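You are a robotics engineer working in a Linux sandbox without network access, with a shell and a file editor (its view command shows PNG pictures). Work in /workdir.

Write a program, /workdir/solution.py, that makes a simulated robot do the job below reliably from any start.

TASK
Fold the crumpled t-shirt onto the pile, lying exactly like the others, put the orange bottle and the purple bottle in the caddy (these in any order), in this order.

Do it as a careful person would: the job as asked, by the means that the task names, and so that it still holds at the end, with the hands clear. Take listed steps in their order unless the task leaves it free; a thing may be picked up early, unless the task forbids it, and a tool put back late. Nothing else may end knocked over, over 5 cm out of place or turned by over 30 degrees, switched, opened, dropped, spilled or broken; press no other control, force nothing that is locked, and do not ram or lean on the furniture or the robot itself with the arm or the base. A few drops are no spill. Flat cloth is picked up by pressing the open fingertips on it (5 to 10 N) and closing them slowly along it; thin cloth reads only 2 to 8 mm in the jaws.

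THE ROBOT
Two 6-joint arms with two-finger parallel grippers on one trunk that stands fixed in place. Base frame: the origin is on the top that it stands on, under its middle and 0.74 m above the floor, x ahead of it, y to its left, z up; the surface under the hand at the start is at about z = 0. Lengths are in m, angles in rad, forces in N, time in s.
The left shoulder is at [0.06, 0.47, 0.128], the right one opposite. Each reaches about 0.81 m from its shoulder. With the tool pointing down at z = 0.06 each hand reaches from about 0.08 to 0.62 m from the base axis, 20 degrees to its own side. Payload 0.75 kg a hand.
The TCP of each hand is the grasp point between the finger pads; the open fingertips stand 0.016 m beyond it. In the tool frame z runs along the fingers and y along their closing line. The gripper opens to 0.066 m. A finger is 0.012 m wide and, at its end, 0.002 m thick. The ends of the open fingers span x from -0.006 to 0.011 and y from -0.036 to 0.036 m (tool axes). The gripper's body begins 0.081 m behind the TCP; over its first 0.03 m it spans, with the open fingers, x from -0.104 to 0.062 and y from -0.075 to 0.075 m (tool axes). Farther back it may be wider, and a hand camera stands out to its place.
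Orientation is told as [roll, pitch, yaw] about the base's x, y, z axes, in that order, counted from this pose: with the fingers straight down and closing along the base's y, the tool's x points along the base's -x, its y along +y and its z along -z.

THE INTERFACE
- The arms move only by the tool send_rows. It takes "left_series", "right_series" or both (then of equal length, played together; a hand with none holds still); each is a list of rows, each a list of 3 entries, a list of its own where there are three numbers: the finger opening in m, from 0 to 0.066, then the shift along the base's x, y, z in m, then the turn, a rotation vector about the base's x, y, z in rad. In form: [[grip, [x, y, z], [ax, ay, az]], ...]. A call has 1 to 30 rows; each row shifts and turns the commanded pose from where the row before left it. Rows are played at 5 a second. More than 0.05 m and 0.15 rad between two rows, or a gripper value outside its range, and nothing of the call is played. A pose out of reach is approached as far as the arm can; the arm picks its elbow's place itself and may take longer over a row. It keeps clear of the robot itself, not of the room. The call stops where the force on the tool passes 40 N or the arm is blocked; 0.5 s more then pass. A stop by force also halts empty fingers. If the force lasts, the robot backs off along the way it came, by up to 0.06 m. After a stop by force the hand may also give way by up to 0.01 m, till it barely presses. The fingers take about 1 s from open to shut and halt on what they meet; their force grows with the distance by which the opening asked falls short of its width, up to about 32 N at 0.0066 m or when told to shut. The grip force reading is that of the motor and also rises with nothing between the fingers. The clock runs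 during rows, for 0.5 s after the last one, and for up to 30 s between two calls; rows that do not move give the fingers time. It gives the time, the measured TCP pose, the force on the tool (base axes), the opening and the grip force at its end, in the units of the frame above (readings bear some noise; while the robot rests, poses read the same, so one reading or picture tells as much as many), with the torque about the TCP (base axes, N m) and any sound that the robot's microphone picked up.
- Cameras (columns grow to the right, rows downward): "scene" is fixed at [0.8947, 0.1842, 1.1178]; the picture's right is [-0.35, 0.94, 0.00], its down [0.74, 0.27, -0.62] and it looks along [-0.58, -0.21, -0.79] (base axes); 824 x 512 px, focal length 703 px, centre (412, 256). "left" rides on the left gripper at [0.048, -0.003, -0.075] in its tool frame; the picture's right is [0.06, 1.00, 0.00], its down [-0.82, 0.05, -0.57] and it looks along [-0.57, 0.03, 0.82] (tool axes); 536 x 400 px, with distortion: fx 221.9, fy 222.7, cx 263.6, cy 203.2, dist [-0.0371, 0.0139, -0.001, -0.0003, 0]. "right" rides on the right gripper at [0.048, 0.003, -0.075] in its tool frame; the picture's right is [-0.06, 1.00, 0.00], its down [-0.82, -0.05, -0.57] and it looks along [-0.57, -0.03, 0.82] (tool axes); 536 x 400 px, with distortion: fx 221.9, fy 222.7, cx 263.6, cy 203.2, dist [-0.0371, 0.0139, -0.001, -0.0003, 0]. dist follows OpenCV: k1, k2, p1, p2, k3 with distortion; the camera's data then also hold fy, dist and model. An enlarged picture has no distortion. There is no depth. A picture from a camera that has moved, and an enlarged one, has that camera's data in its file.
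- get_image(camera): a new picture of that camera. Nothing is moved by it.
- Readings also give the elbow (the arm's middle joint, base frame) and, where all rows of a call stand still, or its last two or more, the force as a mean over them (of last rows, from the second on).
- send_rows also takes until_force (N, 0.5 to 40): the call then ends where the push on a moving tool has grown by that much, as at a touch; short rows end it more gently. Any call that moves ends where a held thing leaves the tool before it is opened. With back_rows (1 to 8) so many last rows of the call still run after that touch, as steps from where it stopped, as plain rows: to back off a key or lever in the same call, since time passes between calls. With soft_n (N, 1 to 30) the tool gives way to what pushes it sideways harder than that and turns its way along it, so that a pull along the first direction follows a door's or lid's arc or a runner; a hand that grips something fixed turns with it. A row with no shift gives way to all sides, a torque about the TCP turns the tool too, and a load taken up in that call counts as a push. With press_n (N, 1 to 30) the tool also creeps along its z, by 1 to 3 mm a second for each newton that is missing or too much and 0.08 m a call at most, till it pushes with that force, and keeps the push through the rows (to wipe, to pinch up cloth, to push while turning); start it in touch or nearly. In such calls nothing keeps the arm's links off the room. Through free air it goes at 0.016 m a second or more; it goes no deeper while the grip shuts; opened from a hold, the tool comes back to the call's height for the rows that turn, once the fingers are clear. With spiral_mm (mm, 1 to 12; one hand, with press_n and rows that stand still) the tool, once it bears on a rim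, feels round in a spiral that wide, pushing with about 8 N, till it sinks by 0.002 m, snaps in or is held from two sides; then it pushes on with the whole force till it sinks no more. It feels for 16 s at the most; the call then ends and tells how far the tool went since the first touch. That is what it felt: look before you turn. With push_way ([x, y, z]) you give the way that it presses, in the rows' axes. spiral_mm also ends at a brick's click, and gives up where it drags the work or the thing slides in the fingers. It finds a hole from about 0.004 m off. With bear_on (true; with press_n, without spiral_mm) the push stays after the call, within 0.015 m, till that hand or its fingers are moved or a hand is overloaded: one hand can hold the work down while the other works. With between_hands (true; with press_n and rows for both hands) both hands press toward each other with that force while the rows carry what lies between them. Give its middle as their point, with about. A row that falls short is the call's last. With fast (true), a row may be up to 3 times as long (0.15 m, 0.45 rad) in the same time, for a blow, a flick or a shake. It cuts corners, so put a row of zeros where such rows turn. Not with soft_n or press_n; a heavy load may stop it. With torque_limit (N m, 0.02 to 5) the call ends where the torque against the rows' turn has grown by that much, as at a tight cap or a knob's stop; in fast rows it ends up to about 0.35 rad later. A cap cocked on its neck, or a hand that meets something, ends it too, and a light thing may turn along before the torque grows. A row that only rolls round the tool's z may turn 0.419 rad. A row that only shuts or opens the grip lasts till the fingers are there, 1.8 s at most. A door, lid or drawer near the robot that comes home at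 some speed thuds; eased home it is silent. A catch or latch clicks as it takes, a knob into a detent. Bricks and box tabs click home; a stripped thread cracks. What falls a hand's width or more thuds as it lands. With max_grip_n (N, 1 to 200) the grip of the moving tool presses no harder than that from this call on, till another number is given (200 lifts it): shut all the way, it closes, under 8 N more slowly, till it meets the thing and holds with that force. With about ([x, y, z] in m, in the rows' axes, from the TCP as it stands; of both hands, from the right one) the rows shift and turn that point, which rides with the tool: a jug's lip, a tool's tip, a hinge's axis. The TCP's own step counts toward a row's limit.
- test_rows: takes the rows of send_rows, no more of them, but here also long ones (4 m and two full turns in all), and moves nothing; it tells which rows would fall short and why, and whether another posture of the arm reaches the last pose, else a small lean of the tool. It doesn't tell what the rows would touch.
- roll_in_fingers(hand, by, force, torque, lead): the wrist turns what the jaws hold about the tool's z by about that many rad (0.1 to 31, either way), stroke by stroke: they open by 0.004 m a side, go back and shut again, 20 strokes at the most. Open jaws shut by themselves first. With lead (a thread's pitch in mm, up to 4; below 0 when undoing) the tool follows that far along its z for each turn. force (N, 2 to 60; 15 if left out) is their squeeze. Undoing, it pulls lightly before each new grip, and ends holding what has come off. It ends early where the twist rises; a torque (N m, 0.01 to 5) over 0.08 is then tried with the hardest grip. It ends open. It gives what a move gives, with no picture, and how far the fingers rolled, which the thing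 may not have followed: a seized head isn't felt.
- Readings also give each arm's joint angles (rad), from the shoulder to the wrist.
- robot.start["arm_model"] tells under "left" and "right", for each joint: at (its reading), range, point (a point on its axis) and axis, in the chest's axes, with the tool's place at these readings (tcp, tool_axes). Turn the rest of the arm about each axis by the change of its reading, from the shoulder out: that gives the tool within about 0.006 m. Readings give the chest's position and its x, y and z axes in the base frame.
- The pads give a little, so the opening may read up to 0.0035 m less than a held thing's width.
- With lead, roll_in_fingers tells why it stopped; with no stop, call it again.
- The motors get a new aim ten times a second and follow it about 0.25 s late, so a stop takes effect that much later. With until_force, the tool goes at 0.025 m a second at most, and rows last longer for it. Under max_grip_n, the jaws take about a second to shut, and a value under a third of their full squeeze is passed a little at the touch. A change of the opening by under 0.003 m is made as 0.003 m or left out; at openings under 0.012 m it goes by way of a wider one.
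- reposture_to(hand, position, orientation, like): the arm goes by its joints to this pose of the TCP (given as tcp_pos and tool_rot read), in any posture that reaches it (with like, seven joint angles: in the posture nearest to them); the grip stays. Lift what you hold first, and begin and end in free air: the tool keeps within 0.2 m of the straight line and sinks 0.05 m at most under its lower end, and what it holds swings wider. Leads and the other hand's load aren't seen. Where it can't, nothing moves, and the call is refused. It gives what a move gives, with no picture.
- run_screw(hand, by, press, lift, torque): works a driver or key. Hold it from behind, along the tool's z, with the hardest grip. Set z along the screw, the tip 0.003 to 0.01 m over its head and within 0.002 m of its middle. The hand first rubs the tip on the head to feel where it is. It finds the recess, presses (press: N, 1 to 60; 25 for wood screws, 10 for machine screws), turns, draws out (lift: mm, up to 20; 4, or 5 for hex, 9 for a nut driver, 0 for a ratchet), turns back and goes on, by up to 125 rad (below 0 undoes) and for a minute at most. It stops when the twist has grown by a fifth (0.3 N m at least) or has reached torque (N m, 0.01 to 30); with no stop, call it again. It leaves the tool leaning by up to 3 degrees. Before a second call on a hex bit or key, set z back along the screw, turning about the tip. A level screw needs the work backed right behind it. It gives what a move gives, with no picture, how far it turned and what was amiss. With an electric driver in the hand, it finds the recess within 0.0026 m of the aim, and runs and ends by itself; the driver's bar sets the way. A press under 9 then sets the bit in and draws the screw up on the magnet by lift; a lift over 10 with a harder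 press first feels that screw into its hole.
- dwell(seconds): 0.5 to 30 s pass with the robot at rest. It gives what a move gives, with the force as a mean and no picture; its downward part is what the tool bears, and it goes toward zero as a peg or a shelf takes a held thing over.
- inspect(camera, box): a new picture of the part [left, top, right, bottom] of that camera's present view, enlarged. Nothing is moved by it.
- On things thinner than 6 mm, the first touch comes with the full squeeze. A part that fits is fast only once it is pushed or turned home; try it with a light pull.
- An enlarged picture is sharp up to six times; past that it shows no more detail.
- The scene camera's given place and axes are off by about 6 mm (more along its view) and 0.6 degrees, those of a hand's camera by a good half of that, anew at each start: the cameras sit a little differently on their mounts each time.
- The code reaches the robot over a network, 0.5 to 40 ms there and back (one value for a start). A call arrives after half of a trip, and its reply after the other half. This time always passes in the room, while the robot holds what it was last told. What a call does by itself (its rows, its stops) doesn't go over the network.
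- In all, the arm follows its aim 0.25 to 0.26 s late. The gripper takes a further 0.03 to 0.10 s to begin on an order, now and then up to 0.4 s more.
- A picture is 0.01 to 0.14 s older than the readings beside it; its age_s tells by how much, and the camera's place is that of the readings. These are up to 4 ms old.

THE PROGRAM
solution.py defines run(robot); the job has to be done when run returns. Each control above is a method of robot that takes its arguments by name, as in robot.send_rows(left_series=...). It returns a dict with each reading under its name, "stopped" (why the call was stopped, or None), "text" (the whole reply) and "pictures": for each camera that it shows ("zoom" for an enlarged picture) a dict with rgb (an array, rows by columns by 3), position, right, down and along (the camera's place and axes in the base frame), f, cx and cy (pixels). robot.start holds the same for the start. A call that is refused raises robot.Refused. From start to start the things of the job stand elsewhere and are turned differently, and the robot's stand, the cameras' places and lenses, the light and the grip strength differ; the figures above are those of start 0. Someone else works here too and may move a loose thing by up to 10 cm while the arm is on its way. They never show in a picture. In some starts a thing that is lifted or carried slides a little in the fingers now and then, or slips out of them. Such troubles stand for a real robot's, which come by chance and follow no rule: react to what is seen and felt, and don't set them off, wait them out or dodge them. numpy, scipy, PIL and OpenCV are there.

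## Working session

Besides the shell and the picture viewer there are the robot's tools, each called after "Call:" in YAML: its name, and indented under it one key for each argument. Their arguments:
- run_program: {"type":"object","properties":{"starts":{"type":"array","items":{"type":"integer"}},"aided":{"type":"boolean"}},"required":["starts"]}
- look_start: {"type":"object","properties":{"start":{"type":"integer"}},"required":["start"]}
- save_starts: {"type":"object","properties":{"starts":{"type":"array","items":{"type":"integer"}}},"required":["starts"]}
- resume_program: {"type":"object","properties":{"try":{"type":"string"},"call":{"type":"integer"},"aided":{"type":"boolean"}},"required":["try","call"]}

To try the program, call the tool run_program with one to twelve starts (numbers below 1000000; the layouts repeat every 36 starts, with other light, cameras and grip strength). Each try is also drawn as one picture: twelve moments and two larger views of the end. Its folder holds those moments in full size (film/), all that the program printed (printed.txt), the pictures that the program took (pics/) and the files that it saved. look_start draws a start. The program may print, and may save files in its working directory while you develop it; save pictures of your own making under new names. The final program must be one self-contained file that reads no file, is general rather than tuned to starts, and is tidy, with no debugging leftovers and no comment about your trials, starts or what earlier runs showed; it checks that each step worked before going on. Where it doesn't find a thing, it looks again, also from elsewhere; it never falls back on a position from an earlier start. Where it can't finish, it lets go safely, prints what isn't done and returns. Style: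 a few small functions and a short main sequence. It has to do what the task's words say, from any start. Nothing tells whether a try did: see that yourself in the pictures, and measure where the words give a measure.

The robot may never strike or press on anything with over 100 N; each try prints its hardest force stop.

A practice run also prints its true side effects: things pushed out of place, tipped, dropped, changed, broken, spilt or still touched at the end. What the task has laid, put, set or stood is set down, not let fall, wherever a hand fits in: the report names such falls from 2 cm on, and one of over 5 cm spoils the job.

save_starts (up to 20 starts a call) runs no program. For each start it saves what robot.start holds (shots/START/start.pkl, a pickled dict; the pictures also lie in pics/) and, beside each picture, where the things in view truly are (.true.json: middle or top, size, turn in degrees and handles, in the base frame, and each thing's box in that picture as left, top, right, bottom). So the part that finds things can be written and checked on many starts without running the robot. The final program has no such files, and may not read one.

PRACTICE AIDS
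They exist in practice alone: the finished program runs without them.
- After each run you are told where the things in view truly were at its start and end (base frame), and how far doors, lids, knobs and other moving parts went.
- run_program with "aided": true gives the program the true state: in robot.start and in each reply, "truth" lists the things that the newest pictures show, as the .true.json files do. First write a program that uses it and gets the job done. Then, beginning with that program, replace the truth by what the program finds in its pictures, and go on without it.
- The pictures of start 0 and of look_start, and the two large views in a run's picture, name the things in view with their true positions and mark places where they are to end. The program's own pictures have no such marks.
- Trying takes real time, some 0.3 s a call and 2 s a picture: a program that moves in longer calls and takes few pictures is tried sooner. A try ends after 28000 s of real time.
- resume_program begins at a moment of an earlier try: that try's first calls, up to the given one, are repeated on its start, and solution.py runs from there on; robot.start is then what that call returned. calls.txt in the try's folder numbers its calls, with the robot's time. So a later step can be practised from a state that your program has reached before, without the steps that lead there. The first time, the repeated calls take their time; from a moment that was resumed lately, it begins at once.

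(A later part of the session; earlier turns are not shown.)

```bash
cd /workdir && cat runs/040_start6/log.txt | cut -c1-220; cat runs/040_start6/printed.txt | cut -c1-260
```

```text
[1] survey.rise:184 t=0.9 w=1 | l [289  12 274] F[ 4 -8  6] g0.0659 
[2] survey.look:418 t=3.9 w=6 | l [232 484 341] F[ 1 -1 -3] g0.0659 | r [ 203 -249  330] F[2 4 4] g0.0659 
[5] survey.look:418 t=5.9 w=10 | l [355 380 213] F[0 0 2] g0.0659 | r [ 356 -364  214] F[-1  1  2] g0.0659 
[8] survey.look:418 t=8.9 w=19 | l [191 308 265] F[ 0  0 -3] g0.0659 | r [189  83 260] F[-2 -8 -4] g0.0659 
[11] survey.look:418 t=10.6 w=25 | l [194 111 270] F[-2  5 -4] g0.0659 | r [ 193 -117  270] F[2 6 3] g0.0659 
[14] survey.look:418 t=12.6 w=30 | l [307  79 239] F[-4  6 -4] g0.0659 | r [ 415 -176  193] F[-3 -4 -2] g0.0659 
[17] survey.look:418 t=14.6 w=38 | l [422 310 188] F[ 6 -2  2] g0.0659 | r [312  59 239] F[-4 -9 -4] g0.0659 
[20] survey.look:418 t=17.9 w=45 | l [318 270 290] F[ 0  1 -3] g0.0659 | r [ 324 -102  286] F[5 6 3] g0.0659 
[23] survey.look:418 t=20.1 w=53 | l [169 260 228] F[ 1 -2  2] g0.0659 | r [ 199 -344  284] F[2 2 3] g0.0659 
> {'heap': array([0.245, 0.181]), 'pile': array([0.39 , 0.548]), 'brink': np.float64(0.5680000000000005), 'caddy': array([  0.236,  -0.236, -81.   ]), 'bottles': {'orange': array([ 0.366, -0.218]), 'purple': array([ 0.35
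[26] find_bottle.look:418 t=30.2 w=82 | r [ 314 -260  152] F[-2 -2 -2] g0.0659 
[28] find_bottle.look:418 t=31.4 w=87 | r [ 365 -219  133] F[-3 -3  0] g0.0659 
bottle orange [ 0.366 -0.218] [ 0.368 -0.209]
[30] carry_bottle.grip_bottle:700 t=32.3 w=90 | r [ 370 -211  123] F[-3 -3  1] g0.0659 
[31] carry_bottle.grip_bottle:701 t=33.6 w=93 | r [ 371 -207   41] F[2 1 2] g0.0659 
[32] carry_bottle.grip_bottle:702 t=35.1 w=97 | r [ 367 -209   35] F[3 1 8] g0.0363 
[33] park_bottle.carry_bottle:731 t=37.5 w=102 | r [ 451 -321   57] F[-5 -2 -1] g0.0363 
[34] park_bottle.carry_bottle:733 t=38.4 w=105 | r [ 455 -322   59] F[-4 -1 -1] g0.0363 
[35] park_bottle.set_bottle_down:709 t=39.1 w=107 | r [ 460 -320   48] F[1 0 2] g0.0363 
[36] park_bottle.set_bottle_down:710 t=40.8 w=111 | r [ 458 -322   35] F[2 2 8] g0.0363 
[37] park_bottle.set_bottle_down:711 t=43.0 w=115 | r [ 458 -322   35] F[-1  0  1] g0.0566 
[38] park_bottle.set_bottle_down:712 t=44.3 w=118 | r [ 456 -323  130] F[-1  0 -2] g0.0566 
[39] look.rise:184 t=45.0 w=119 | r [ 456 -324  150] F[ 0  0 -3] g0.0566 
[40] find_bottle.look:418 t=46.2 w=121 | r [ 401 -344  170] F[6 2 1] g0.0659 
[42] find_bottle.look:418 t=47.3 w=124 | r [ 452 -325  137] F[-4 -2 -2] g0.0659 
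bottle orange [ 0.456 -0.323] [ 0.459 -0.324]
[44] shirt_outline.look:418 t=50.2 w=129 | l [245 371 289] F[-3  2 -4] g0.0659 | r [249  -5 287] F[-2 -7 -6] g0.0659 
   truth [[0.318, 0.181, 0.001], [0.245, 0.177, 0.001], [0.195, 0.283, 0.001], [0.29, 0.101, 0.001]] neck [0.156, 0.208, 0.005] top 0.111 corners [[0.337, 0.126, 0.004], [0.197, 0.302, 0.009], [0.141, 0.23, 0.002], [0.30
[47] spread_by_cuffs.pinch:826 t=52.7 w=144 | l [196 263  21] F[ 1 -1  1] g0.0316 | r [294  92  20] F[0 2 2] g0.032 
[48] spread_by_cuffs.pinch:827 t=53.8 w=174 | l [192 262   3] F[1 0 7] g0.0316 | r [295  93   7] F[-2 -6  5] g0.032 
[49] spread_by_cuffs.pinch:828 t=60.0 w=316 | l [193 262   3] F[ 0 -1  9] g0.0051 | r [291  97   7] F[-1  1  9] g0.0043 
[50] fold_shirt.spread_by_cuffs:880 t=63.7 w=397 | l [240 272 371] F[ 0  1 -3] g0.0047 | r [ 243 -161  367] F[ 0  0 -3] g0.0039 
[51] fold_shirt.spread_by_cuffs:882 t=65.6 w=433 | l [ 79 265 336] F[ 0 -4  4] g0.0047 | r [  82 -159  336] F[0 5 3] g0.0039 
[52] fold_shirt.spread_by_cuffs:883 t=70.6 w=537 | l [433 270  13] F[-4  1  1] g0.0047 | r [ 433 -163   14] F[-5 -3  0] g0.0039 
[53] fold_shirt.spread_by_cuffs:885 t=72.1 w=572 | l [433 270  13] F[0 0 1] g0.0359 | r [ 432 -163   14] F[-2 -2 -1] g0.0359 
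[54] look.rise:184 t=73.5 w=598 | l [438 269 136] F[ 1  0 -2] g0.0359 | r [ 436 -162  135] F[ 0  0 -2] g0.0359 
[55] shirt_outline.look:418 t=75.6 w=608 | l [314 267 297] F[ 0  1 -2] g0.0659 | r [ 315 -206  299] F[ 0  0 -3] g0.0655 
[58] shirt_outline.look:418 t=76.7 w=612 | l [306 193 294] F[-2  3 -3] g0.0659 | r [ 307 -135  296] F[-3 -4 -4] g0.0655 
   truth [[0.17, -0.061, 0.002], [0.17, 0.243, 0.002], [0.418, 0.283, 0.003], [0.429, -0.156, 0.006]] neck [0.319, 0.056, 0.006] top 0.03 corners [[0.442, 0.283, 0.005], [0.17, 0.243, 0.002], [0.157, -0.061, 0.012], [0.4
flat? {'left': array([0.18, 0.24]), 'right': array([ 0.168, -0.064])} [0.451 0.043] 0.303 0.304
[61] hang_by_hem.pinch:826 t=80.8 w=621 | l [197 231  23] F[0 0 2] g0.0406 | r [180 -58  21] F[0 1 2] g0.0402 
[62] hang_by_hem.pinch:827 t=81.9 w=637 | l [191 234   4] F[ 0 -2  2] g0.0406 | r [181 -55   5] F[0 2 9] g0.0398 
[63] hang_by_hem.pinch:828 t=83.8 w=670 | l [191 231   2] F[ 0 -3  7] g0.0023 | r [181 -54   5] F[0 2 8] g0.0035 
[64] lay_face_down.hang_by_hem:910 t=87.8 w=719 | l [465 165 425] F[ 5 -4  6] g0.0023 | r [ 466 -103  417] F[ 2  1 -2] g0.0031 
[65] lay_face_down.hang_by_hem:912 t=94.4 w=773 | l [166 172  35] F[ 1 -6  0] g0.0023 | r [ 166 -115   43] F[ 2  6 -1] g0.0031 
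[66] lay_face_down.hang_by_hem:912 t=95.3 w=782 | l [110 172  29] F[ 1 -5 -1] g0.0023 | r [ 111 -113   36] F[ 1  7 -1] g0.0031 
[67] lay_face_down.hang_by_hem:915 t=96.8 w=793 | l [109 168  13] F[ 0 -1  2] g0.0402 | r [ 109 -110   13] F[ 0 -1  1] g0.0402 
[68] look.rise:184 t=98.4 w=799 | l [109 170 140] F[ 0  0 -4] g0.0402 | r [ 108 -111  140] F[ 0  0 -3] g0.0402 
[69] shirt_outline.look:418 t=101.7 w=803 | l [309 269 294] F[-4  2 -3] g0.0644 | r [ 310 -208  296] F[-4 -2 -4] g0.064 
[72] shirt_outline.look:418 t=102.9 w=806 | l [308 190 288] F[-3  3 -3] g0.0644 | r [ 307 -132  290] F[-3 -4 -3] g0.064 
   truth [[0.09, -0.125, 0.006], [0.081, 0.18, 0.002], [0.423, 0.255, 0.008], [0.384, -0.214, 0.014]] neck [0.497, 0.012, 0.002] top 0.027 corners [[0.408, -0.207, 0.009], [0.423, 0.255, 0.008], [0.081, 0.18, 0.002], [0.
flat? {'left': array([0.09 , 0.178]), 'right': array([ 0.076, -0.114])} [0.521 0.006] 0.461 0.292
fold [0.521 0.006] -3.3971325771385827 -0.125 {'left': np.float64(0.2334537708395373), 'right': np.float64(0.2278289727666598)} ['left', 'right']
[75] fold_in.pinch:826 t=107.0 w=814 | l [411 246  20] F[1 0 2] g0.0363 | r [ 385 -212   21] F[1 1 1] g0.0359 
[76] fold_in.pinch:827 t=108.2 w=823 | l [411 246   4] F[ 1 -1  4] g0.0363 | r [ 384 -214    5] F[0 0 6] g0.0359 
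[77] fold_in.pinch:828 t=110.1 w=841 | l [411 243   4] F[0 0 9] g0.0023 | r [ 384 -211    5] F[0 1 9] g0.0023 
[78] fold_in.fold_over:853 t=114.2 w=883 | l [395   0  27] F[-1  2  1] g0.0023 
[79] fold_over.unroll:845 t=115.3 w=893 | l [395  -6  17] F[-6  7 -1] g0.0164 
[80] fold_over.unroll:846 t=117.5 w=913 | l [390 -71  32] F[-6  8  0] g0.0601 
[81] fold_over.unroll:847 t=118.6 w=922 | l [393 -80 111] F[ 1 -1 -3] g0.0601 
[82] fold_sides.fold_in:947 t=120.7 w=941 | l [302 235 205] F[ 3 -2  1] g0.0601 
[83] fold_in.fold_over:853 t=124.9 w=976 | r [396  21  28] F[-4 -6  0] g0.0023 
[84] fold_over.unroll:845 t=129.4 w=1007 | r [396  30  24] F[ 0 -1  0] g0.0164 
[85] fold_over.unroll:846 t=131.5 w=1035 | r [401  90  35] F[-6 -8 -1] g0.0597 
[86] fold_over.unroll:847 t=132.6 w=1040 | r [403 100 115] F[ 0  1 -3] g0.0597 
[87] fold_sides.fold_in:947 t=134.7 w=1042 | r [ 302 -220  207] F[3 2 1] g0.0597 
[88] shirt_outline.look:418 t=138.1 w=1045 | l [309 270 292] F[-3  2 -3] g0.0659 | r [ 308 -213  289] F[-3 -3 -5] g0.0655 
[91] shirt_outline.look:418 t=139.2 w=1049 | l [310 193 290] F[-3  3 -2] g0.0659 | r [ 309 -131  290] F[-3 -4 -3] g0.0655 
   truth [[0.089, -0.07, 0.033], [0.08, 0.128, 0.015], [0.392, -0.024, 0.015], [0.411, 0.047, 0.018]] neck [0.499, 0.011, 0.002] top 0.037 corners [[0.496, 0.098, 0.01], [0.08, 0.149, 0.009], [0.075, -0.083, 0.018], [0.4
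fold [0.519 0.008] -3.1507167742427766 -0.125 {'left': np.float64(0.08308541202261553), 'right': np.float64(0.08317701257709442)} []
fold [0.519 0.008] -3.1507167742427766 -0.40371674772901356 {'left': np.float64(0.10608719460775999), 'right': np.float64(0.10823073809200837)} ['left', 'right']
[94] fold_in.pinch:826 t=143.3 w=1055 | l [122 134  21] F[ 0 -2  2] g0.0363 | r [112 -76  19] F[-1  1  2] g0.0351 
[95] fold_in.pinch:827 t=144.5 w=1064 | l [122 135   3] F[ 0 -1  2] g0.0363 | r [111 -77   6] F[1 1 8] g0.0347 
[96] fold_in.pinch:828 t=146.2 w=1081 | l [123 131   1] F[-1 -2 11] g0.0027 | r [111 -76   6] F[2 2 9] g0.0039 
[97] fold_in.fold_over:853 t=148.5 w=1114 | l [122 125  24] F[0 0 2] g0.0027 
[98] fold_over.unroll:845 t=149.7 w=1132 | l [122 120  11] F[ 0 -1  2] g0.0156 
[99] fold_over.unroll:846 t=151.8 w=1167 | l [108  65  22] F[0 4 1] g0.0605 
[100] fold_over.unroll:847 t=152.9 w=1186 | l [110  51 112] F[ 0 -1 -3] g0.0605 
[101] fold_sides.fold_in:947 t=154.8 w=1224 | l [297 233 190] F[-3  2 -2] g0.0605 
[102] fold_in.fold_over:853 t=157.2 w=1262 | r [112 -59  28] F[1 1 2] g0.0035 
[103] fold_over.unroll:845 t=158.3 w=1271 | r [110 -58  17] F[1 2 1] g0.0156 
[104] fold_over.unroll:846 t=160.4 w=1290 | r [113  -3  24] F[ 0 -5  0] g0.0601 
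[105] fold_over.unroll:847 t=161.5 w=1300 | r [114  14 115] F[ 0  0 -3] g0.0601 
[106] fold_sides.fold_in:947 t=163.4 w=1305 | r [ 296 -219  189] F[ 0  0 -3] g0.0601 
[107] shirt_outline.look:418 t=166.8 w=1309 | l [311 269 288] F[-2  1 -3] g0.0636 | r [ 314 -211  296] F[-3 -2 -4] g0.0659 
[110] shirt_outline.look:418 t=168.0 w=1313 | l [308 192 290] F[-4  2 -4] g0.0636 | r [ 308 -130  289] F[-3 -3 -3] g0.0659 
   truth [[0.074, -0.046, 0.031], [0.07, 0.094, 0.01], [0.384, -0.022, 0.013], [0.395, 0.05, 0.018]] neck [0.491, 0.016, 0.002] top 0.033 corners [[0.487, 0.103, 0.01], [0.073, 0.117, 0.012], [0.077, -0.075, 0.003], [0.4
fold [0.51  0.012] -2.681683451647781 -0.40713391327960213 {'left': np.float64(0.08135622063949292), 'right': np.float64(0.09528006552779833)} []
[113] halve.pinch:826 t=170.7 w=1319 | l [113 102  27] F[ 0 -1  2] g0.0398 | r [111 -55  23] F[1 1 2] g0.0402 
[114] halve.pinch:827 t=171.8 w=1330 | l [109  99   8] F[0 0 4] g0.0398 | r [110 -53  11] F[ 0 -3  9] g0.0402 
[115] halve.pinch:828 t=173.9 w=1354 | l [111  98   7] F[0 2 9] g0.002 | r [111 -53  10] F[ 0 -3  8] g0.0031 
[116] halve.fold_over:853 t=179.1 w=1409 | l [394  97  32] F[1 0 2] g0.002 | r [381 -61  32] F[1 1 2] g0.0031 
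[117] fold_over.unroll:845 t=184.8 w=1509 | l [398  97  22] F[0 0 2] g0.016 | r [383 -61  24] F[0 0 3] g0.0164 
[118] fold_over.unroll:846 t=186.9 w=1571 | l [455  97  32] F[-5  4  0] g0.0605 | r [436 -60  34] F[-4 -4  3] g0.0601 
[119] fold_over.unroll:847 t=188.1 w=1592 | l [468  92 120] F[ 0  0 -3] g0.0605 | r [458 -62 117] F[ 0  1 -3] g0.0601 
[120] look.rise:184 t=188.8 w=1596 | l [471  92 150] F[ 0 -1 -3] g0.0605 | r [459 -62 150] F[ 2  2 -2] g0.0601 
[121] shirt_outline.look:418 t=190.8 w=1598 | l [366 249 299] F[ 0  0 -2] g0.0636 | r [ 362 -226  300] F[ 0  0 -3] g0.0659 
[124] shirt_outline.look:418 t=192.3 w=1602 | l [355 175 298] F[-4  3 -4] g0.0636 | r [ 358 -149  297] F[-4 -3 -3] g0.0659 
   truth [[0.393, -0.041, 0.052], [0.404, 0.091, 0.052], [0.391, -0.023, 0.012], [0.391, 0.049, 0.012]] neck [0.491, 0.031, 0.002] top 0.055 corners [[0.489, -0.066, 0.013], [0.473, 0.113, 0.011], [0.276, 0.107, 0.016], 
[127] shirt_onto_pile.rest:189 t=194.8 w=1605 | r [ 280 -295  254] F[3 2 3] g0.0659 
[128] find_board.look:418 t=198.1 w=1608 | l [273 470 313] F[ 3 -1  1] g0.0636 
[130] find_board.look:418 t=199.7 w=1611 | l [265 624 308] F[-2 -2 -3] g0.0636 
[132] fetch_pile.push_board:601 t=204.8 w=1617 | l [420 660  21] F[0 0 2] g0.0636 
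[133] fetch_pile.push_board:602 t=206.6 w=1619 | l [422 656   4] F[ 1  4 20] g0.0659 
[134] fetch_pile.push_board:603 t=212.3 w=1628 | l [342 371   6] F[5 1 0] g0.0659 
[135] fetch_pile.push_board:604 t=213.8 w=1629 | l [355 415 163] F[ 0  0 -3] g0.0659 
push [  0.387   0.531 -14.933] [-0.272  0.   ] [  0.317   0.267 -14.933]
[136] find_board.look:418 t=217.2 w=1632 | l [183 227 317] F[-1  3 -4] g0.0659 
[138] find_board.look:418 t=218.7 w=1635 | l [221 370 311] F[ 2 -2  3] g0.0659 
> lay 0.22399999046325653 [  0.31    0.266 -16.83 ] [-0.106 -0.089  0.111  0.094]
[140] lay_on_pile.pinch:826 t=222.5 w=1644 | l [294  92  23] F[ 1 -1  3] g0.0452 | r [318 -78  25] F[1 1 2] g0.0452 
[141] lay_on_pile.pinch:827 t=223.4 w=1655 | l [297  89  12] F[0 1 5] g0.0449 | r [318 -75  13] F[1 0 7] g0.0452 
[142] lay_on_pile.pinch:828 t=225.3 w=1687 | l [297  87  10] F[0 0 7] g0.0055 | r [318 -75  12] F[ 1 -1  8] g0.0059 
[143] shirt_onto_pile.lay_on_pile:993 t=228.7 w=1748 | l [395  91 317] F[-6  5 -6] g0.0051 | r [415 -73 312] F[3 2 1] g0.0059 
[144] shirt_onto_pile.lay_on_pile:1002 t=232.2 w=1799 | l [224 381 325] F[ 2 -1  2] g0.0051 | r [168 222 317] F[ 1 -2  0] g0.0055 
[145] shirt_onto_pile.lay_on_pile:1004 t=235.2 w=1839 | l [340 345 141] F[-4  1  0] g0.0051 | r [302 181 146] F[ -4 -10  -1] g0.0055 
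[146] shirt_onto_pile.lay_on_pile:1006 t=236.9 w=1883 | l [409 325  78] F[-5  0  1] g0.0051 | r [361 166  84] F[0 0 1] g0.0055 
[147] lay_on_pile.unroll:845 t=242.6 w=1945 | l [414 323  78] F[-2  1  0] g0.0164 | r [362 164  75] F[1 2 1] g0.0156 
[148] lay_on_pile.unroll:846 t=244.6 w=1963 | l [458 311  90] F[-4  1 -1] g0.0597 | r [410 150  88] F[-4 -9  0] g0.0601 
[149] lay_on_pile.unroll:847 t=245.7 w=1974 | l [470 305 179] F[ 0  0 -3] g0.0597 | r [422 152 170] F[ 2  5 -1] g0.0601 
[150] rest.rise:184 t=246.4 w=1975 | r [424 154 199] F[ 2  3 -1] g0.0601 
[151] shirt_onto_pile.rest:189 t=249.6 w=1977 | r [ 282 -301  280] F[4 3 3] g0.0659 
[152] find_board.look:418 t=253.2 w=1980 | l [175 230 320] F[-1  2 -4] g0.0659 
[154] find_board.look:418 t=254.7 w=1983 | l [218 370 310] F[2 0 4] g0.0659 
> laid [-0.082 -0.147  0.137  0.087]
> true corners [[-102, 83], [-86, -103], [112, 88], [118, -96]] neck [-106, -7] top 0.088 open 0.33
[156] return_pile.push_board:601 t=257.5 w=1987 | l [168 340  59] F[-1  0  2] g0.0659 {'left hand out of reach, approached as far as the arm can': "row 8 (row 8: the arm would meet the robot's body; short by 0.018 m and 
[157] return_pile.push_board:602 t=258.3 w=1988 | l [168 340  59] F[0 1 3] g0.0659 {'left hand out of reach, approached as far as the arm can': "row 1 (row 1: the arm would meet the robot's body; short by 0.007 m and 0.0
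[158] return_pile.push_board:603 t=260.6 w=1999 | l [246 330  49] F[-5  2  4] g0.0659 
[159] return_pile.push_board:604 t=262.1 w=2029 | l [207 350 167] F[ 0  0 -2] g0.0659 
push [ 0.279  0.249 73.629] [-0.042 -8.   ] [ 0.319  0.235 65.629]
[160] find_board.look:418 t=265.4 w=2042 | l [337  90 310] F[-5  5 -6] g0.0659 
[162] find_board.look:418 t=267.0 w=2046 | l [205 151 310] F[ 2 -6  3] g0.0659 
back [  0.322   0.26  -17.077] [  0.387   0.531 -14.933]
[164] return_pile.push_board:601 t=273.7 w=2071 | l [287 140  21] F[ 1 -1  1] g0.0659 
[165] return_pile.push_board:602 t=275.0 w=2090 | l [291 135   1] F[-4  1 20] g0.0659 
[166] return_pile.push_board:603 t=280.8 w=2290 | l [377 421   3] F[ 3 -3  1] g0.0659 
[167] return_pile.push_board:604 t=282.3 w=2313 | l [369 381 164] F[ 0  0 -2] g0.0659 
push [  0.322   0.26  -17.077] [0.278 8.   ] [ 0.385  0.53  -9.077]
[168] find_board.look:418 t=285.6 w=2318 | l [255 473 315] F[ 0 -1 -2] g0.0659 
[170] find_board.look:418 t=287.2 w=2323 | l [276 622 312] F[-2 -3 -3] g0.0659 
< truncated lines 142-339 >
...stops so far': '2, the hardest at 49 N'}
[405] overview.look:418 t=600.7 w=2971 | r [279  -1 303] F[-3 -8 -5] g0.0659 {'stops so far': '2, the hardest at 49 N'}
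[407] find_bottle.look:418 t=602.4 w=2975 | r [276 -64 159] F[ 2  3 -1] g0.0659 {'stops so far': '2, the hardest at 49 N'}
[409] find_bottle.look:418 t=603.5 w=2978 | r [337 -60 137] F[-4 -6 -2] g0.0659 {'stops so far': '2, the hardest at 49 N'}
bottle orange [ 0.336 -0.056] [ 0.365 -0.04 ]
[411] find_bottle.look:418 t=604.6 w=2980 | r [304 -48 148] F[-1  2 -2] g0.0659 {'stops so far': '2, the hardest at 49 N'}
[413] find_bottle.look:418 t=605.7 w=2983 | r [366 -44 145] F[-3 -5 -2] g0.0659 {'stops so far': '2, the hardest at 49 N'}
bottle orange [ 0.365 -0.04 ] [ 0.379 -0.044]
[415] carry_bottle.grip_bottle:700 t=606.7 w=2985 | r [378 -44 123] F[-5 -7 -1] g0.0659 {'stops so far': '2, the hardest at 49 N'}
[416] carry_bottle.grip_bottle:701 t=608.0 w=2988 | r [382 -40  42] F[0 1 2] g0.0659 {'stops so far': '2, the hardest at 49 N'}
[417] carry_bottle.grip_bottle:702 t=609.7 w=2991 | r [382 -43  41] F[ 2  2 10] g0.0 {'stops so far': '2, the hardest at 49 N'}
Looking again: the bottle is not in the fingers
[418] __exit__.trying:208 t=611.2 w=2994 | l [280 421 250] F[ 0 -2 -1] g0.0659 | r [382 -43  41] F[ 2  1 12] g0.0 {'stops so far': '2, the hardest at 49 N'}
[419] trying.let_go:198 t=614.0 w=2999 | l [280 421 250] F[-1 -1  0] g0.0659 | r [382 -43  42] F[-1 -1  0] g0.0659 {'stops so far': '2, the hardest at 49 N'}
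[420] let_go.rise:184 t=615.1 w=3001 | r [379 -44 147] F[-2 -3 -2] g0.0659 {'stops so far': '2, the hardest at 49 N'}
[421] find_caddy.look:418 t=617.3 w=3003 | r [ 188 -241  236] F[2 4 2] g0.0659 {'stops so far': '2, the hardest at 49 N'}
[423] find_caddy.look:418 t=620.0 w=3008 | r [ 218 -281  221] F[1 2 2] g0.0659 {'stops so far': '2, the hardest at 49 N'}
[425] find_bottle.look:418 t=623.8 w=3016 | r [316 -37 155] F[-3 -6 -3] g0.0659 {'stops so far': '2, the hardest at 49 N'}
[427] find_bottle.look:418 t=625.0 w=3019 | r [381 -45 134] F[-4 -5 -1] g0.0659 {'stops so far': '2, the hardest at 49 N'}
bottle orange [ 0.379 -0.044] [ 0.378 -0.05  15.   ]
[429] carry_bottle.grip_bottle:700 t=626.6 w=3022 | r [376 -48  82] F[6 9 1] g0.0659 {'stops so far': '2, the hardest at 49 N'}
[430] carry_bottle.grip_bottle:701 t=627.7 w=3024 | r [377 -48  24] F[0 1 2] g0.0659 {'stops so far': '2, the hardest at 49 N'}
[431] carry_bottle.grip_bottle:702 t=629.2 w=3026 | r [375 -52   4] F[-4 -6  1] g0.0339 {'stops so far': '2, the hardest at 49 N'}
[432] stow_bottle.carry_bottle:731 t=631.7 w=3032 | r [323 -22  19] F[ 4  7 -1] g0.0339 {'stops so far': '2, the hardest at 49 N'}
[433] stow_bottle.carry_bottle:733 t=632.6 w=3034 | r [321 -20  32] F[ 4  7 -2] g0.0339 {'stops so far': '2, the hardest at 49 N'}
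[434] stow_bottle.set_bottle_down:709 t=633.5 w=3036 | r [321 -20  18] F[4 5 0] g0.0339 {'stops so far': '2, the hardest at 49 N'}
[435] stow_bottle.set_bottle_down:710 t=635.0 w=3039 | r [320 -18   6] F[0 1 2] g0.0339 {'stops so far': '2, the hardest at 49 N'}
[436] stow_bottle.set_bottle_down:711 t=636.1 w=3041 | r [320 -18   6] F[1 1 2] g0.0562 {'stops so far': '2, the hardest at 49 N'}
[437] stow_bottle.set_bottle_down:712 t=637.4 w=3042 | r [319 -20  97] F[ 0  1 -2] g0.0562 {'stops so far': '2, the hardest at 49 N'}
[438] look.rise:184 t=638.4 w=3044 | r [319 -19 151] F[ 0 -1 -3] g0.0562 {'stops so far': '2, the hardest at 49 N'}
[439] find_caddy.look:418 t=640.4 w=3047 | r [ 186 -238  239] F[2 3 2] g0.0659 {'stops so far': '2, the hardest at 49 N'}
[441] find_caddy.look:418 t=643.1 w=3052 | r [ 216 -281  220] F[2 3 2] g0.0659 {'stops so far': '2, the hardest at 49 N'}
[443] find_bottle.look:418 t=646.2 w=3059 | r [262 -46 157] F[-2 -6 -2] g0.0659 {'stops so far': '2, the hardest at 49 N'}
[445] find_bottle.look:418 t=647.3 w=3063 | r [320 -20 134] F[-4 -7 -3] g0.0659 {'stops so far': '2, the hardest at 49 N'}
bottle orange [ 0.319 -0.02 ] [ 0.323 -0.036]
[447] carry_bottle.grip_bottle:700 t=648.4 w=3065 | r [324 -33 112] F[6 8 1] g0.0659 {'stops so far': '2, the hardest at 49 N'}
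[448] carry_bottle.grip_bottle:701 t=649.8 w=3067 | r [322 -37  45] F[1 3 1] g0.0659 {'stops so far': '2, the hardest at 49 N'}
[449] carry_bottle.grip_bottle:702 t=651.5 w=3070 | r [324 -37  41] F[-3 -6  3] g0.0 {'stops so far': '2, the hardest at 49 N'}
Looking again: the bottle is not in the fingers
[450] __exit__.trying:208 t=653.0 w=3073 | l [280 421 250] F[ 0 -1  0] g0.0659 | r [324 -37  41] F[-4 -5  3] g0.0 {'stops so far': '2, the hardest at 49 N'}
[451] trying.let_go:198 t=655.3 w=3076 | l [280 421 250] F[ 0  0 -1] g0.0659 | r [324 -38  41] F[0 2 1] g0.0655 {'stops so far': '2, the hardest at 49 N'}
[452] let_go.rise:184 t=656.5 w=3078 | r [323 -37 155] F[-1 -2 -2] g0.0655 {'stops so far': '2, the hardest at 49 N'}
[453] find_caddy.look:418 t=658.4 w=3083 | r [ 187 -238  235] F[2 3 1] g0.0655 {'stops so far': '2, the hardest at 49 N'}
[455] find_caddy.look:418 t=661.1 w=3088 | r [ 217 -281  220] F[1 2 2] g0.0655 {'stops so far': '2, the hardest at 49 N'}
[457] find_bottle.look:418 t=663.8 w=3095 | r [ 333 -102  155] F[-4 -5 -2] g0.0655 {'stops so far': '2, the hardest at 49 N'}
[459] find_bottle.look:418 t=664.9 w=3098 | r [321 -37 134] F[-4 -7 -3] g0.0655 {'stops so far': '2, the hardest at 49 N'}
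bottle orange [ 0.323 -0.037] [  0.327  -0.036 -30.094]
[461] stand_up.grip_bottle:700 t=669.3 w=3106 | r [275  -5  77] F[-2 -8 -1] g0.0655 {'stops so far': '2, the hardest at 49 N'}
[462] stand_up.grip_bottle:701 t=670.6 w=3108 | r [318 -27  18] F[ 0  4 10] g0.0655 {'stops so far': '2, the hardest at 49 N'}
[463] stand_up.grip_bottle:702 t=672.4 w=3111 | r [319 -28  18] F[-1  4 11] g0.0374 {'stops so far': '2, the hardest at 49 N'}
[464] stow_bottle.stand_up:743 t=676.0 w=3120 | r [325 -41  64] F[-3 -5  4] g0.0367 {'stops so far': '2, the hardest at 49 N'}
[465] stand_up.set_bottle_down:709 t=677.0 w=3124 | r [304 -20  48] F[0 0 9] g0.0367 {'stops so far': '2, the hardest at 49 N'}
[466] stand_up.set_bottle_down:710 t=678.7 w=3128 | r [308 -24  41] F[2 3 5] g0.0367 {'stops so far': '2, the hardest at 49 N'}
[467] stand_up.set_bottle_down:711 t=680.5 w=3132 | r [308 -24  41] F[-3 -2  0] g0.0558 {'stops so far': '2, the hardest at 49 N'}
[468] stand_up.set_bottle_down:712 t=681.9 w=3134 | r [384 -72 107] F[-8 -5 -1] g0.0558 {'stops so far': '2, the hardest at 49 N'}
[469] look.rise:184 t=682.6 w=3136 | r [386 -70 143] F[-5 -3 -3] g0.0558 {'stops so far': '2, the hardest at 49 N'}
[470] find_caddy.look:418 t=685.1 w=3141 | r [ 187 -239  231] F[2 3 2] g0.0647 {'stops so far': '2, the hardest at 49 N'}
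[472] find_caddy.look:418 t=687.9 w=3146 | r [ 218 -284  220] F[2 3 2] g0.0647 {'stops so far': '2, the hardest at 49 N'}
[474] find_bottle.look:418 t=691.7 w=3155 | r [324 -66 155] F[-4 -6 -2] g0.0647 {'stops so far': '2, the hardest at 49 N'}
[476] find_bottle.look:418 t=692.9 w=3158 | r [384 -73 134] F[-5 -6 -2] g0.0647 {'stops so far': '2, the hardest at 49 N'}
bottle orange [ 0.384 -0.072] [  0.323  -0.034 -29.624]
[478] find_bottle.look:418 t=694.3 w=3162 | r [266 -18 151] F[2 7 0] g0.0647 {'stops so far': '2, the hardest at 49 N'}
[480] find_bottle.look:418 t=695.5 w=3165 | r [322 -38 145] F[-2 -4  0] g0.0647 {'stops so far': '2, the hardest at 49 N'}
bottle orange [ 0.323 -0.034] [  0.321  -0.033 -29.73 ]
[482] stand_up.grip_bottle:700 t=697.4 w=3169 | r [373 -65  76] F[-7 -4  0] g0.0647 {'stops so far': '2, the hardest at 49 N'}
[483] stand_up.grip_bottle:701 t=698.8 w=3171 | r [326 -33  18] F[1 0 2] g0.0647 {'stops so far': '2, the hardest at 49 N'}
[484] stand_up.grip_bottle:702 t=700.6 w=3174 | r [325 -35  12] F[2 2 6] g0.0363 {'stops so far': '2, the hardest at 49 N'}
[485] stow_bottle.stand_up:743 t=704.1 w=3180 | r [330 -42  63] F[-2 -6  0] g0.0363 {'stops so far': '2, the hardest at 49 N'}
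[486] stand_up.set_bottle_down:709 t=705.0 w=3182 | r [336 -38  52] F[-1  0  8] g0.0363 {'stops so far': '2, the hardest at 49 N'}
[487] stand_up.set_bottle_down:710 t=706.8 w=3187 | r [337 -40  52] F[-2 -3  7] g0.0363 {'stops so far': '2, the hardest at 49 N'}
[488] stand_up.set_bottle_down:711 t=708.5 w=3191 | r [337 -40  52] F[ 0 -2 -1] g0.0562 {'stops so far': '2, the hardest at 49 N'}
[489] stand_up.set_bottle_down:712 t=709.9 w=3193 | r [267  -4 116] F[ 0 -8  0] g0.0562 {'stops so far': '2, the hardest at 49 N'}
[490] look.rise:184 t=710.6 w=3194 | r [267  -3 139] F[-1 -2 -1] g0.0562 {'stops so far': '2, the hardest at 49 N'}
[491] find_caddy.look:418 t=713.1 w=3199 | r [ 188 -240  237] F[2 4 1] g0.0659 {'stops so far': '2, the hardest at 49 N'}
[493] find_caddy.look:418 t=715.9 w=3205 | r [ 216 -281  220] F[1 3 2] g0.0659 {'stops so far': '2, the hardest at 49 N'}
[495] find_bottle.look:418 t=719.9 w=3213 | r [209  12 155] F[-2 -7 -3] g0.0659 {'stops so far': '2, the hardest at 49 N'}
[497] find_bottle.look:418 t=721.0 w=3215 | r [268  -1 138] F[1 3 3] g0.0659 {'stops so far': '2, the hardest at 49 N'}
bottle orange [ 0.267 -0.004] [ 0.356 -0.043 73.411]
[499] find_bottle.look:418 t=722.1 w=3218 | r [299 -23 153] F[-2 -4 -3] g0.0659 {'stops so far': '2, the hardest at 49 N'}
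[501] find_bottle.look:418 t=723.3 w=3221 | r [356 -45 140] F[-3 -4 -1] g0.0659 {'stops so far': '2, the hardest at 49 N'}
bottle orange [ 0.356 -0.043] [ 0.333 -0.039]
[503] find_bottle.look:418 t=724.6 w=3224 | r [277 -15 151] F[4 7 1] g0.0659 {'stops so far': '2, the hardest at 49 N'}
[505] find_bottle.look:418 t=725.7 w=3226 | r [334 -42 148] F[ 0 -1  2] g0.0659 {'stops so far': '2, the hardest at 49 N'}
bottle orange [ 0.333 -0.039] [ 0.332 -0.04 ]
[507] carry_bottle.grip_bottle:700 t=726.7 w=3229 | r [334 -40 122] F[1 2 2] g0.0659 {'stops so far': '2, the hardest at 49 N'}
[508] carry_bottle.grip_bottle:701 t=728.0 w=3231 | r [332 -40  35] F[0 1 2] g0.0659 {'stops so far': '2, the hardest at 49 N'}
[509] carry_bottle.grip_bottle:702 t=729.5 w=3234 | r [332 -40  35] F[-2 -3  4] g0.0367 {'stops so far': '2, the hardest at 49 N'}
[510] stow_bottle.carry_bottle:731 t=735.9 w=3249 | r [ 235 -265  101] F[ 3  4 -2] g0.0363 {'stops so far': '2, the hardest at 49 N'}
[511] stow_bottle.carry_bottle:733 t=736.8 w=3252 | r [ 234 -268  102] F[ 3  2 -1] g0.0363 {'stops so far': '2, the hardest at 49 N'}
below 206 799
[513] do.stow_bottle:798 t=738.8 w=3257 | r [318 -21 139] F[-3 -6 -4] g0.0363 {'stops so far': '2, the hardest at 49 N'}
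[514] stow_bottle.set_bottle_down:709 t=740.3 w=3261 | r [320 -19  50] F[1 1 1] g0.0363 {'stops so far': '2, the hardest at 49 N'}
[515] stow_bottle.set_bottle_down:710 t=742.0 w=3264 | r [321 -19  35] F[-2 -3  5] g0.0363 {'stops so far': '2, the hardest at 49 N'}
[516] stow_bottle.set_bottle_down:711 t=743.8 w=3268 | r [320 -20  35] F[-1 -3 -1] g0.0566 {'stops so far': '2, the hardest at 49 N'}
[517] stow_bottle.set_bottle_down:712 t=745.1 w=3270 | r [321 -22 127] F[-1  0 -2] g0.0566 {'stops so far': '2, the hardest at 49 N'}
[518] look.rise:184 t=745.8 w=3272 | r [322 -21 146] F[ 0  0 -3] g0.0566 {'stops so far': '2, the hardest at 49 N'}
[519] find_caddy.look:418 t=749.2 w=3275 | r [ 188 -239  242] F[3 4 2] g0.0655 {'stops so far': '2, the hardest at 49 N'}
[521] find_caddy.look:418 t=751.9 w=3280 | r [ 217 -284  221] F[3 2 2] g0.0655 {'stops so far': '2, the hardest at 49 N'}
[523] find_bottle.look:418 t=755.0 w=3286 | r [264 -45 154] F[-3 -5 -2] g0.0655 {'stops so far': '2, the hardest at 49 N'}
[525] find_bottle.look:418 t=756.1 w=3289 | r [321 -22 136] F[-4 -7 -2] g0.0655 {'stops so far': '2, the hardest at 49 N'}
bottle orange [ 0.321 -0.022] [ 0.323 -0.023]
[527] carry_bottle.grip_bottle:700 t=757.0 w=3292 | r [323 -20 127] F[1 1 2] g0.0655 {'stops so far': '2, the hardest at 49 N'}
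[528] carry_bottle.grip_bottle:701 t=758.4 w=3294 | r [322 -25  36] F[0 1 1] g0.0655 {'stops so far': '2, the hardest at 49 N'}
[529] carry_bottle.grip_bottle:702 t=759.7 w=3297 | r [321 -26  30] F[-4 -6  0] g0.0367 {'stops so far': '2, the hardest at 49 N'}
[530] stow_bottle.carry_bottle:731 t=764.0 w=3306 | r [ 238 -261  105] F[ 3  3 -1] g0.0363 {'stops so far': '2, the hardest at 49 N'}
[531] stow_bottle.carry_bottle:733 t=764.9 w=3308 | r [ 234 -268  103] F[ 3  2 -1] g0.0363 {'stops so far': '2, the hardest at 49 N'}
below 156 567
[533] do.stow_bottle:798 t=767.5 w=3314 | r [319 -24 141] F[-3 -4 -2] g0.0 {'stopped': 'stopped in row 7 (right hand): the held thing left the tool; the commanded pose is now the measured one', 'stops so far': '2, the ha
Looking again: a move was cut short (stopped in row 7 (right hand): the held thing left the tool; the commanded pose is now the measured one)
[534] __exit__.trying:208 t=769.1 w=3317 | l [280 421 250] F[0 0 0] g0.0659 | r [319 -24 141] F[-3 -3 -2] g0.0 {'stops so far': '2, the hardest at 49 N'}
[535] trying.let_go:198 t=771.0 w=3320 | l [280 421 250] F[-1  0  0] g0.0659 | r [319 -23 141] F[0 0 0] g0.0659 {'stops so far': '2, the hardest at 49 N'}
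[536] let_go.rise:184 t=771.7 w=3321 | r [318 -23 172] F[-4 -7 -3] g0.0659 {'stops so far': '2, the hardest at 49 N'}
Not done: putting the orange bottle in the caddy: the orange bottle does not get into the caddy
[537] run.do:1069 t=773.2 w=3324 | l [280 421 250] F[ 0  0 -1] g0.0659 | r [318 -23 173] F[-4 -6 -3] g0.0659 {'stops so far': '2, the hardest at 49 N'}
[538] do.let_go:198 t=774.0 w=3326 | l [280 421 250] F[0 1 1] g0.0659 | r [318 -23 173] F[-4 -6 -1] g0.0659 {'stops so far': '2, the hardest at 49 N'}
[539] rest.rise:184 t=774.7 w=3327 | r [319 -22 197] F[-4 -7 -3] g0.0659 {'stops so far': '2, the hardest at 49 N'}
[540] do.rest:189 t=777.2 w=3331 | r [ 283 -298  256] F[4 2 1] g0.0659 {'stops so far': '2, the hardest at 49 N'}
> true corners [[-102, 83], [-86, -103], [112, 88], [118, -96]] neck [-106, -7] top 0.088 open 0.33
Looking again: a move was cut short (stopped in row 12 (right hand): the held thing left the tool; the commanded pose is now the measured one)
Looking again: a move was cut short (stopped in row 5 (right hand): the held thing left the tool; the commanded pose is now the measured one)
Not done: putting the purple bottle in the caddy: the purple bottle does not get into the caddy
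Looking again: a move was cut short (stopped in row 5 (right hand): the force on the tool passed its limit at 42 N (the readings are from after the stop); the commanded pose is now the measured one)
Looking again: a move was cut short (stopped in row 4 (right hand): the force on the tool passed its limit at 49 N (the readings are from after the stop); the commanded pose is now the measured one)
Looking again: the bottle is not in the fingers
Looking again: the bottle is not in the fingers
Looking again: a move was cut short (stopped in row 7 (right hand): the held thing left the tool; the commanded pose is now the measured one)
Not done: putting the orange bottle in the caddy: the orange bottle does not get into the caddy
```

```bash
cd /workdir && sed -n '142,300p' runs/040_start6/log.txt | sed "s/{'stops so far.*//; s/ t=.* w=[0-9]*//" | grep -v 'look' | cut -c1-170
```

```text
back [ 0.39   0.533 -9.643] [  0.387   0.531 -14.933]
[172] do.rest:189 | l [280 422 253] F[ 1 -1  2] g0.0659 
bottle purple [ 0.356 -0.304] [ 0.36  -0.305]
[181] carry_bottle.grip_bottle:700 | r [ 359 -304  121] F[-2 -3 -1] g0.0659 
[182] carry_bottle.grip_bottle:701 | r [ 364 -302   42] F[1 0 2] g0.0659 
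[183] carry_bottle.grip_bottle:702 | r [ 359 -304   35] F[-1  0  4] g0.0363 
[184] stow_bottle.carry_bottle:731 | r [ 229 -212   96] F[ 1  2 -2] g0.0363 
[185] stow_bottle.carry_bottle:733 | r [ 226 -210  100] F[ 2  3 -2] g0.0363 
below 301 950
[187] do.stow_bottle:798 | r [319 -22 143] F[-4 -6 -3] g0.0363 
[188] stow_bottle.set_bottle_down:709 | r [323 -17  48] F[0 1 1] g0.0363 
[189] stow_bottle.set_bottle_down:710 | r [322 -19  36] F[1 0 7] g0.0363 
[190] stow_bottle.set_bottle_down:711 | r [321 -21  36] F[-2 -4 -2] g0.0566 
[191] stow_bottle.set_bottle_down:712 | r [321 -19 128] F[ 0 -1 -2] g0.0566 
bottle purple [ 0.321 -0.019] [ 0.324 -0.023]
[201] carry_bottle.grip_bottle:700 | r [322 -20 124] F[1 2 2] g0.0655 
[202] carry_bottle.grip_bottle:701 | r [324 -22  36] F[0 1 2] g0.0655 
[203] carry_bottle.grip_bottle:702 | r [322 -24  32] F[0 0 3] g0.0367 
[204] stow_bottle.carry_bottle:731 | r [ 227 -208  101] F[2 4 0] g0.0367 
[205] stow_bottle.carry_bottle:733 | r [ 226 -210  102] F[3 4 2] g0.0367 
below 224 663
[207] do.stow_bottle:798 | r [321 -23 141] F[-3 -6 -4] g0.0363 
[208] stow_bottle.set_bottle_down:709 | r [321 -19  50] F[1 1 0] g0.0363 
[209] stow_bottle.set_bottle_down:710 | r [320 -19  34] F[-1 -3  7] g0.0363 
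[210] stow_bottle.set_bottle_down:711 | r [319 -19  34] F[ 1  0 -1] g0.0566 
[211] stow_bottle.set_bottle_down:712 | r [317 -20 120] F[ 0  2 -2] g0.0566 
bottle purple [ 0.317 -0.02 ] [ 0.322 -0.021]
[221] carry_bottle.grip_bottle:700 | r [320 -18 126] F[0 1 2] g0.0655 
[222] carry_bottle.grip_bottle:701 | r [320 -22  36] F[1 1 2] g0.0655 
[223] carry_bottle.grip_bottle:702 | r [321 -24  31] F[-3 -6  0] g0.0367 
[224] stow_bottle.carry_bottle:731 | r [ 229 -205  103] F[ 2  4 -1] g0.0367 
[225] stow_bottle.carry_bottle:733 | r [ 228 -211  102] F[3 4 1] g0.0367 
below 181 642
[227] do.stow_bottle:798 | r [320 -23 142] F[-3 -7 -3] g0.0367 
[228] stow_bottle.set_bottle_down:709 | r [321 -18  49] F[0 0 1] g0.0367 
[229] stow_bottle.set_bottle_down:710 | r [320 -18  31] F[1 2 7] g0.0367 
[230] stow_bottle.set_bottle_down:711 | r [321 -19  31] F[0 0 0] g0.0558 
[231] stow_bottle.set_bottle_down:712 | r [318 -20 120] F[ 0  0 -3] g0.0558 
bottle purple [ 0.318 -0.02 ] [ 0.323 -0.02 ]
[241] carry_bottle.grip_bottle:700 | r [322 -17 126] F[0 2 3] g0.0647 
[242] carry_bottle.grip_bottle:701 | r [323 -20  36] F[0 0 3] g0.0647 
[243] carry_bottle.grip_bottle:702 | r [321 -23  31] F[-4 -6  0] g0.0363 
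[244] stow_bottle.carry_bottle:731 | r [ 230 -206  104] F[3 5 0] g0.0363 
[245] stow_bottle.carry_bottle:733 | r [ 226 -210  102] F[2 4 0] g0.0363 
below 287 699
[247] do.stow_bottle:798 | r [319 -23 141] F[-4 -6 -3] g0.0363 
[248] stow_bottle.set_bottle_down:709 | r [322 -17  50] F[0 1 1] g0.0363 
[249] stow_bottle.set_bottle_down:710 | r [320 -18  31] F[1 2 8] g0.0363 
[250] stow_bottle.set_bottle_down:711 | r [319 -19  31] F[-2 -4  0] g0.0562 
[251] stow_bottle.set_bottle_down:712 | r [318 -20 118] F[ 0  1 -3] g0.0562 
bottle purple [ 0.318 -0.02 ] [ 0.322 -0.019]
[261] carry_bottle.grip_bottle:700 | r [320 -15 125] F[1 1 3] g0.0651 
[262] carry_bottle.grip_bottle:701 | r [320 -22  36] F[0 0 2] g0.0651 
[263] carry_bottle.grip_bottle:702 | r [321 -23  30] F[-4 -6  0] g0.0363 
[264] stow_bottle.carry_bottle:731 | r [ 247 -167  102] F[0 1 1] g0.0 {'stopped': 'stopped in row 12 (right hand): the held thing left the tool; the commanded pose is now
Looking again: a move was cut short (stopped in row 12 (right hand): the held thing left the tool; the commanded pose is now the measured one)
[265] __exit__.trying:208 | l [280 421 250] F[-1  0  2] g0.0659 | r [ 247 -167  102] F[ 2  1 -1] g0.0 
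[266] trying.let_go:198 | l [280 421 250] F[0 0 0] g0.0659 | r [ 247 -167  102] F[-1  1  1] g0.0659 
[267] let_go.rise:184 | r [ 247 -168  163] F[ 1  0 -3] g0.0659 
bottle purple [ 0.247 -0.168] [ 0.263 -0.133]
bottle purple [ 0.263 -0.133] [ 0.262 -0.134]
[280] carry_bottle.grip_bottle:700 | r [ 264 -134  122] F[0 1 2] g0.0659 
[281] carry_bottle.grip_bottle:701 | r [ 263 -132   37] F[2 1 2] g0.0659 
[282] carry_bottle.grip_bottle:702 | r [ 261 -133   34] F[0 1 7] g0.0367 
[283] stow_bottle.carry_bottle:731 | r [ 226 -208   97] F[ 2  3 -2] g0.0367 
[284] stow_bottle.carry_bottle:733 | r [ 225 -211  102] F[ 3  3 -1] g0.0367 
below 266 772
[286] do.stow_bottle:798 | r [321 -25 140] F[-3 -7 -2] g0.0367 
[287] stow_bottle.set_bottle_down:709 | r [323 -16  75] F[-2 -3 -1] g0.0215 {'stopped': 'stopped in row 5 (right hand): the held thing left the tool; the commanded pose i
Looking again: a move was cut short (stopped in row 5 (right hand): the held thing left the tool; the commanded pose is now the measured one)
[288] __exit__.trying:208 | l [280 421 250] F[0 0 0] g0.0659 | r [322 -16  75] F[-2 -5  0] g0.0211 
[289] trying.let_go:195 | r [322 -16  75] F[-3 -6 -2] g0.0211 {'stopped': "stopped in row 2 (right hand): the force on the tool changed by as much as was asked; the comma
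[290] trying.let_go:198 | l [280 421 250] F[0 0 0] g0.0659 | r [322 -17  75] F[0 0 1] g0.0659 
[291] let_go.rise:184 | r [323 -16 172] F[-4 -8 -4] g0.0659 
bottle purple [ 0.323 -0.016] [ 0.326 -0.025]
[300] carry_bottle.grip_bottle:700 | r [326 -22 113] F[5 9 1] g0.0659 
[301] carry_bottle.grip_bottle:701 | r [324 -26  45] F[2 4 0] g0.0659 
[302] carry_bottle.grip_bottle:702 | r [325 -26  40] F[2 1 6] g0.0363 
[303] stow_bottle.carry_bottle:731 | r [ 228 -208  101] F[ 2  4 -1] g0.0363 
[304] stow_bottle.carry_bottle:733 | r [ 226 -211  101] F[3 3 0] g0.0363 
below 275 811
[306] do.stow_bottle:798 | r [319 -23 145] F[-4 -7 -3] g0.0363 
[307] stow_bottle.set_bottle_down:709 | r [320 -17  45] F[0 1 1] g0.0363 
[308] stow_bottle.set_bottle_down:710 | r [319 -19  40] F[-2 -4  3] g0.0363 
[309] stow_bottle.set_bottle_down:711 | r [318 -21  41] F[-1 -4 -2] g0.0566 
[310] stow_bottle.set_bottle_down:712 | r [321 -21 129] F[ 1 -1 -3] g0.0566 
bottle purple [ 0.321 -0.021] [ 0.321 -0.023]
[320] carry_bottle.grip_bottle:700 | r [320 -20 120] F[2 3 2] g0.0655 
[321] carry_bottle.grip_bottle:701 | r [321 -23  42] F[1 2 1] g0.0655 
[322] carry_bottle.grip_bottle:702 | r [321 -24  35] F[ 1  2 10] g0.0367 
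[323] stow_bottle.carry_bottle:731 | r [ 226 -208   99] F[ 2  4 -2] g0.0367 
[324] stow_bottle.carry_bottle:733 | r [ 226 -211  101] F[3 4 0] g0.0367 
below 234 643
[326] do.stow_bottle:798 | r [320 -21 142] F[-3 -6 -2] g0.0367 
[327] stow_bottle.set_bottle_down:709 | r [322 -19  49] F[0 1 1] g0.0367 
[328] stow_bottle.set_bottle_down:710 | r [321 -19  35] F[1 2 8] g0.0367 
[329] stow_bottle.set_bottle_down:711 | r [320 -20  36] F[-2 -4  0] g0.0554 
[330] stow_bottle.set_bottle_down:712 | r [319 -21 126] F[ 0  0 -2] g0.0554 
bottle purple [ 0.319 -0.021] [ 0.324 -0.023]
[340] carry_bottle.grip_bottle:700 | r [323 -19 126] F[1 1 3] g0.0644 
[341] carry_bottle.grip_bottle:701 | r [323 -24  37] F[1 1 1] g0.0644 
[342] carry_bottle.grip_bottle:702 | r [322 -26  30] F[-4 -7  0] g0.0363 
[343] stow_bottle.carry_bottle:731 | r [ 228 -207  104] F[3 3 0] g0.0363 
[344] stow_bottle.carry_bottle:733 | r [ 226 -210  102] F[ 3  5 -1] g0.0363 
below 341 1269
[346] do.stow_bottle:798 | r [318 -24 141] F[-3 -6 -2] g0.0363 
[347] stow_bottle.set_bottle_down:709 | r [322 -16  48] F[1 1 1] g0.0363 
[348] stow_bottle.set_bottle_down:710 | r [320 -19  30] F[1 2 8] g0.0363 
[349] stow_bottle.set_bottle_down:711 | r [320 -19  31] F[0 0 0] g0.0566 
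[350] stow_bottle.set_bottle_down:712 | r [317 -21 123] F[ 0 -2 -2] g0.0566 
Not done: putting the purple bottle in the caddy: the purple bottle does not get into the caddy
[351] run.do:1069 | l [280 421 250] F[ 0 -1  0] g0.0659 | r [317 -21 126] F[-2 -2 -2] g0.0566 
[352] do.let_go:198 | l [280 421 250] F[0 0 1] g0.0659 | r [317 -21 126] F[ 0 -2 -3] g0.0659 
[353] let_go.rise:184 | r [318 -20 168] F[-1 -1 -3] g0.0659 
```

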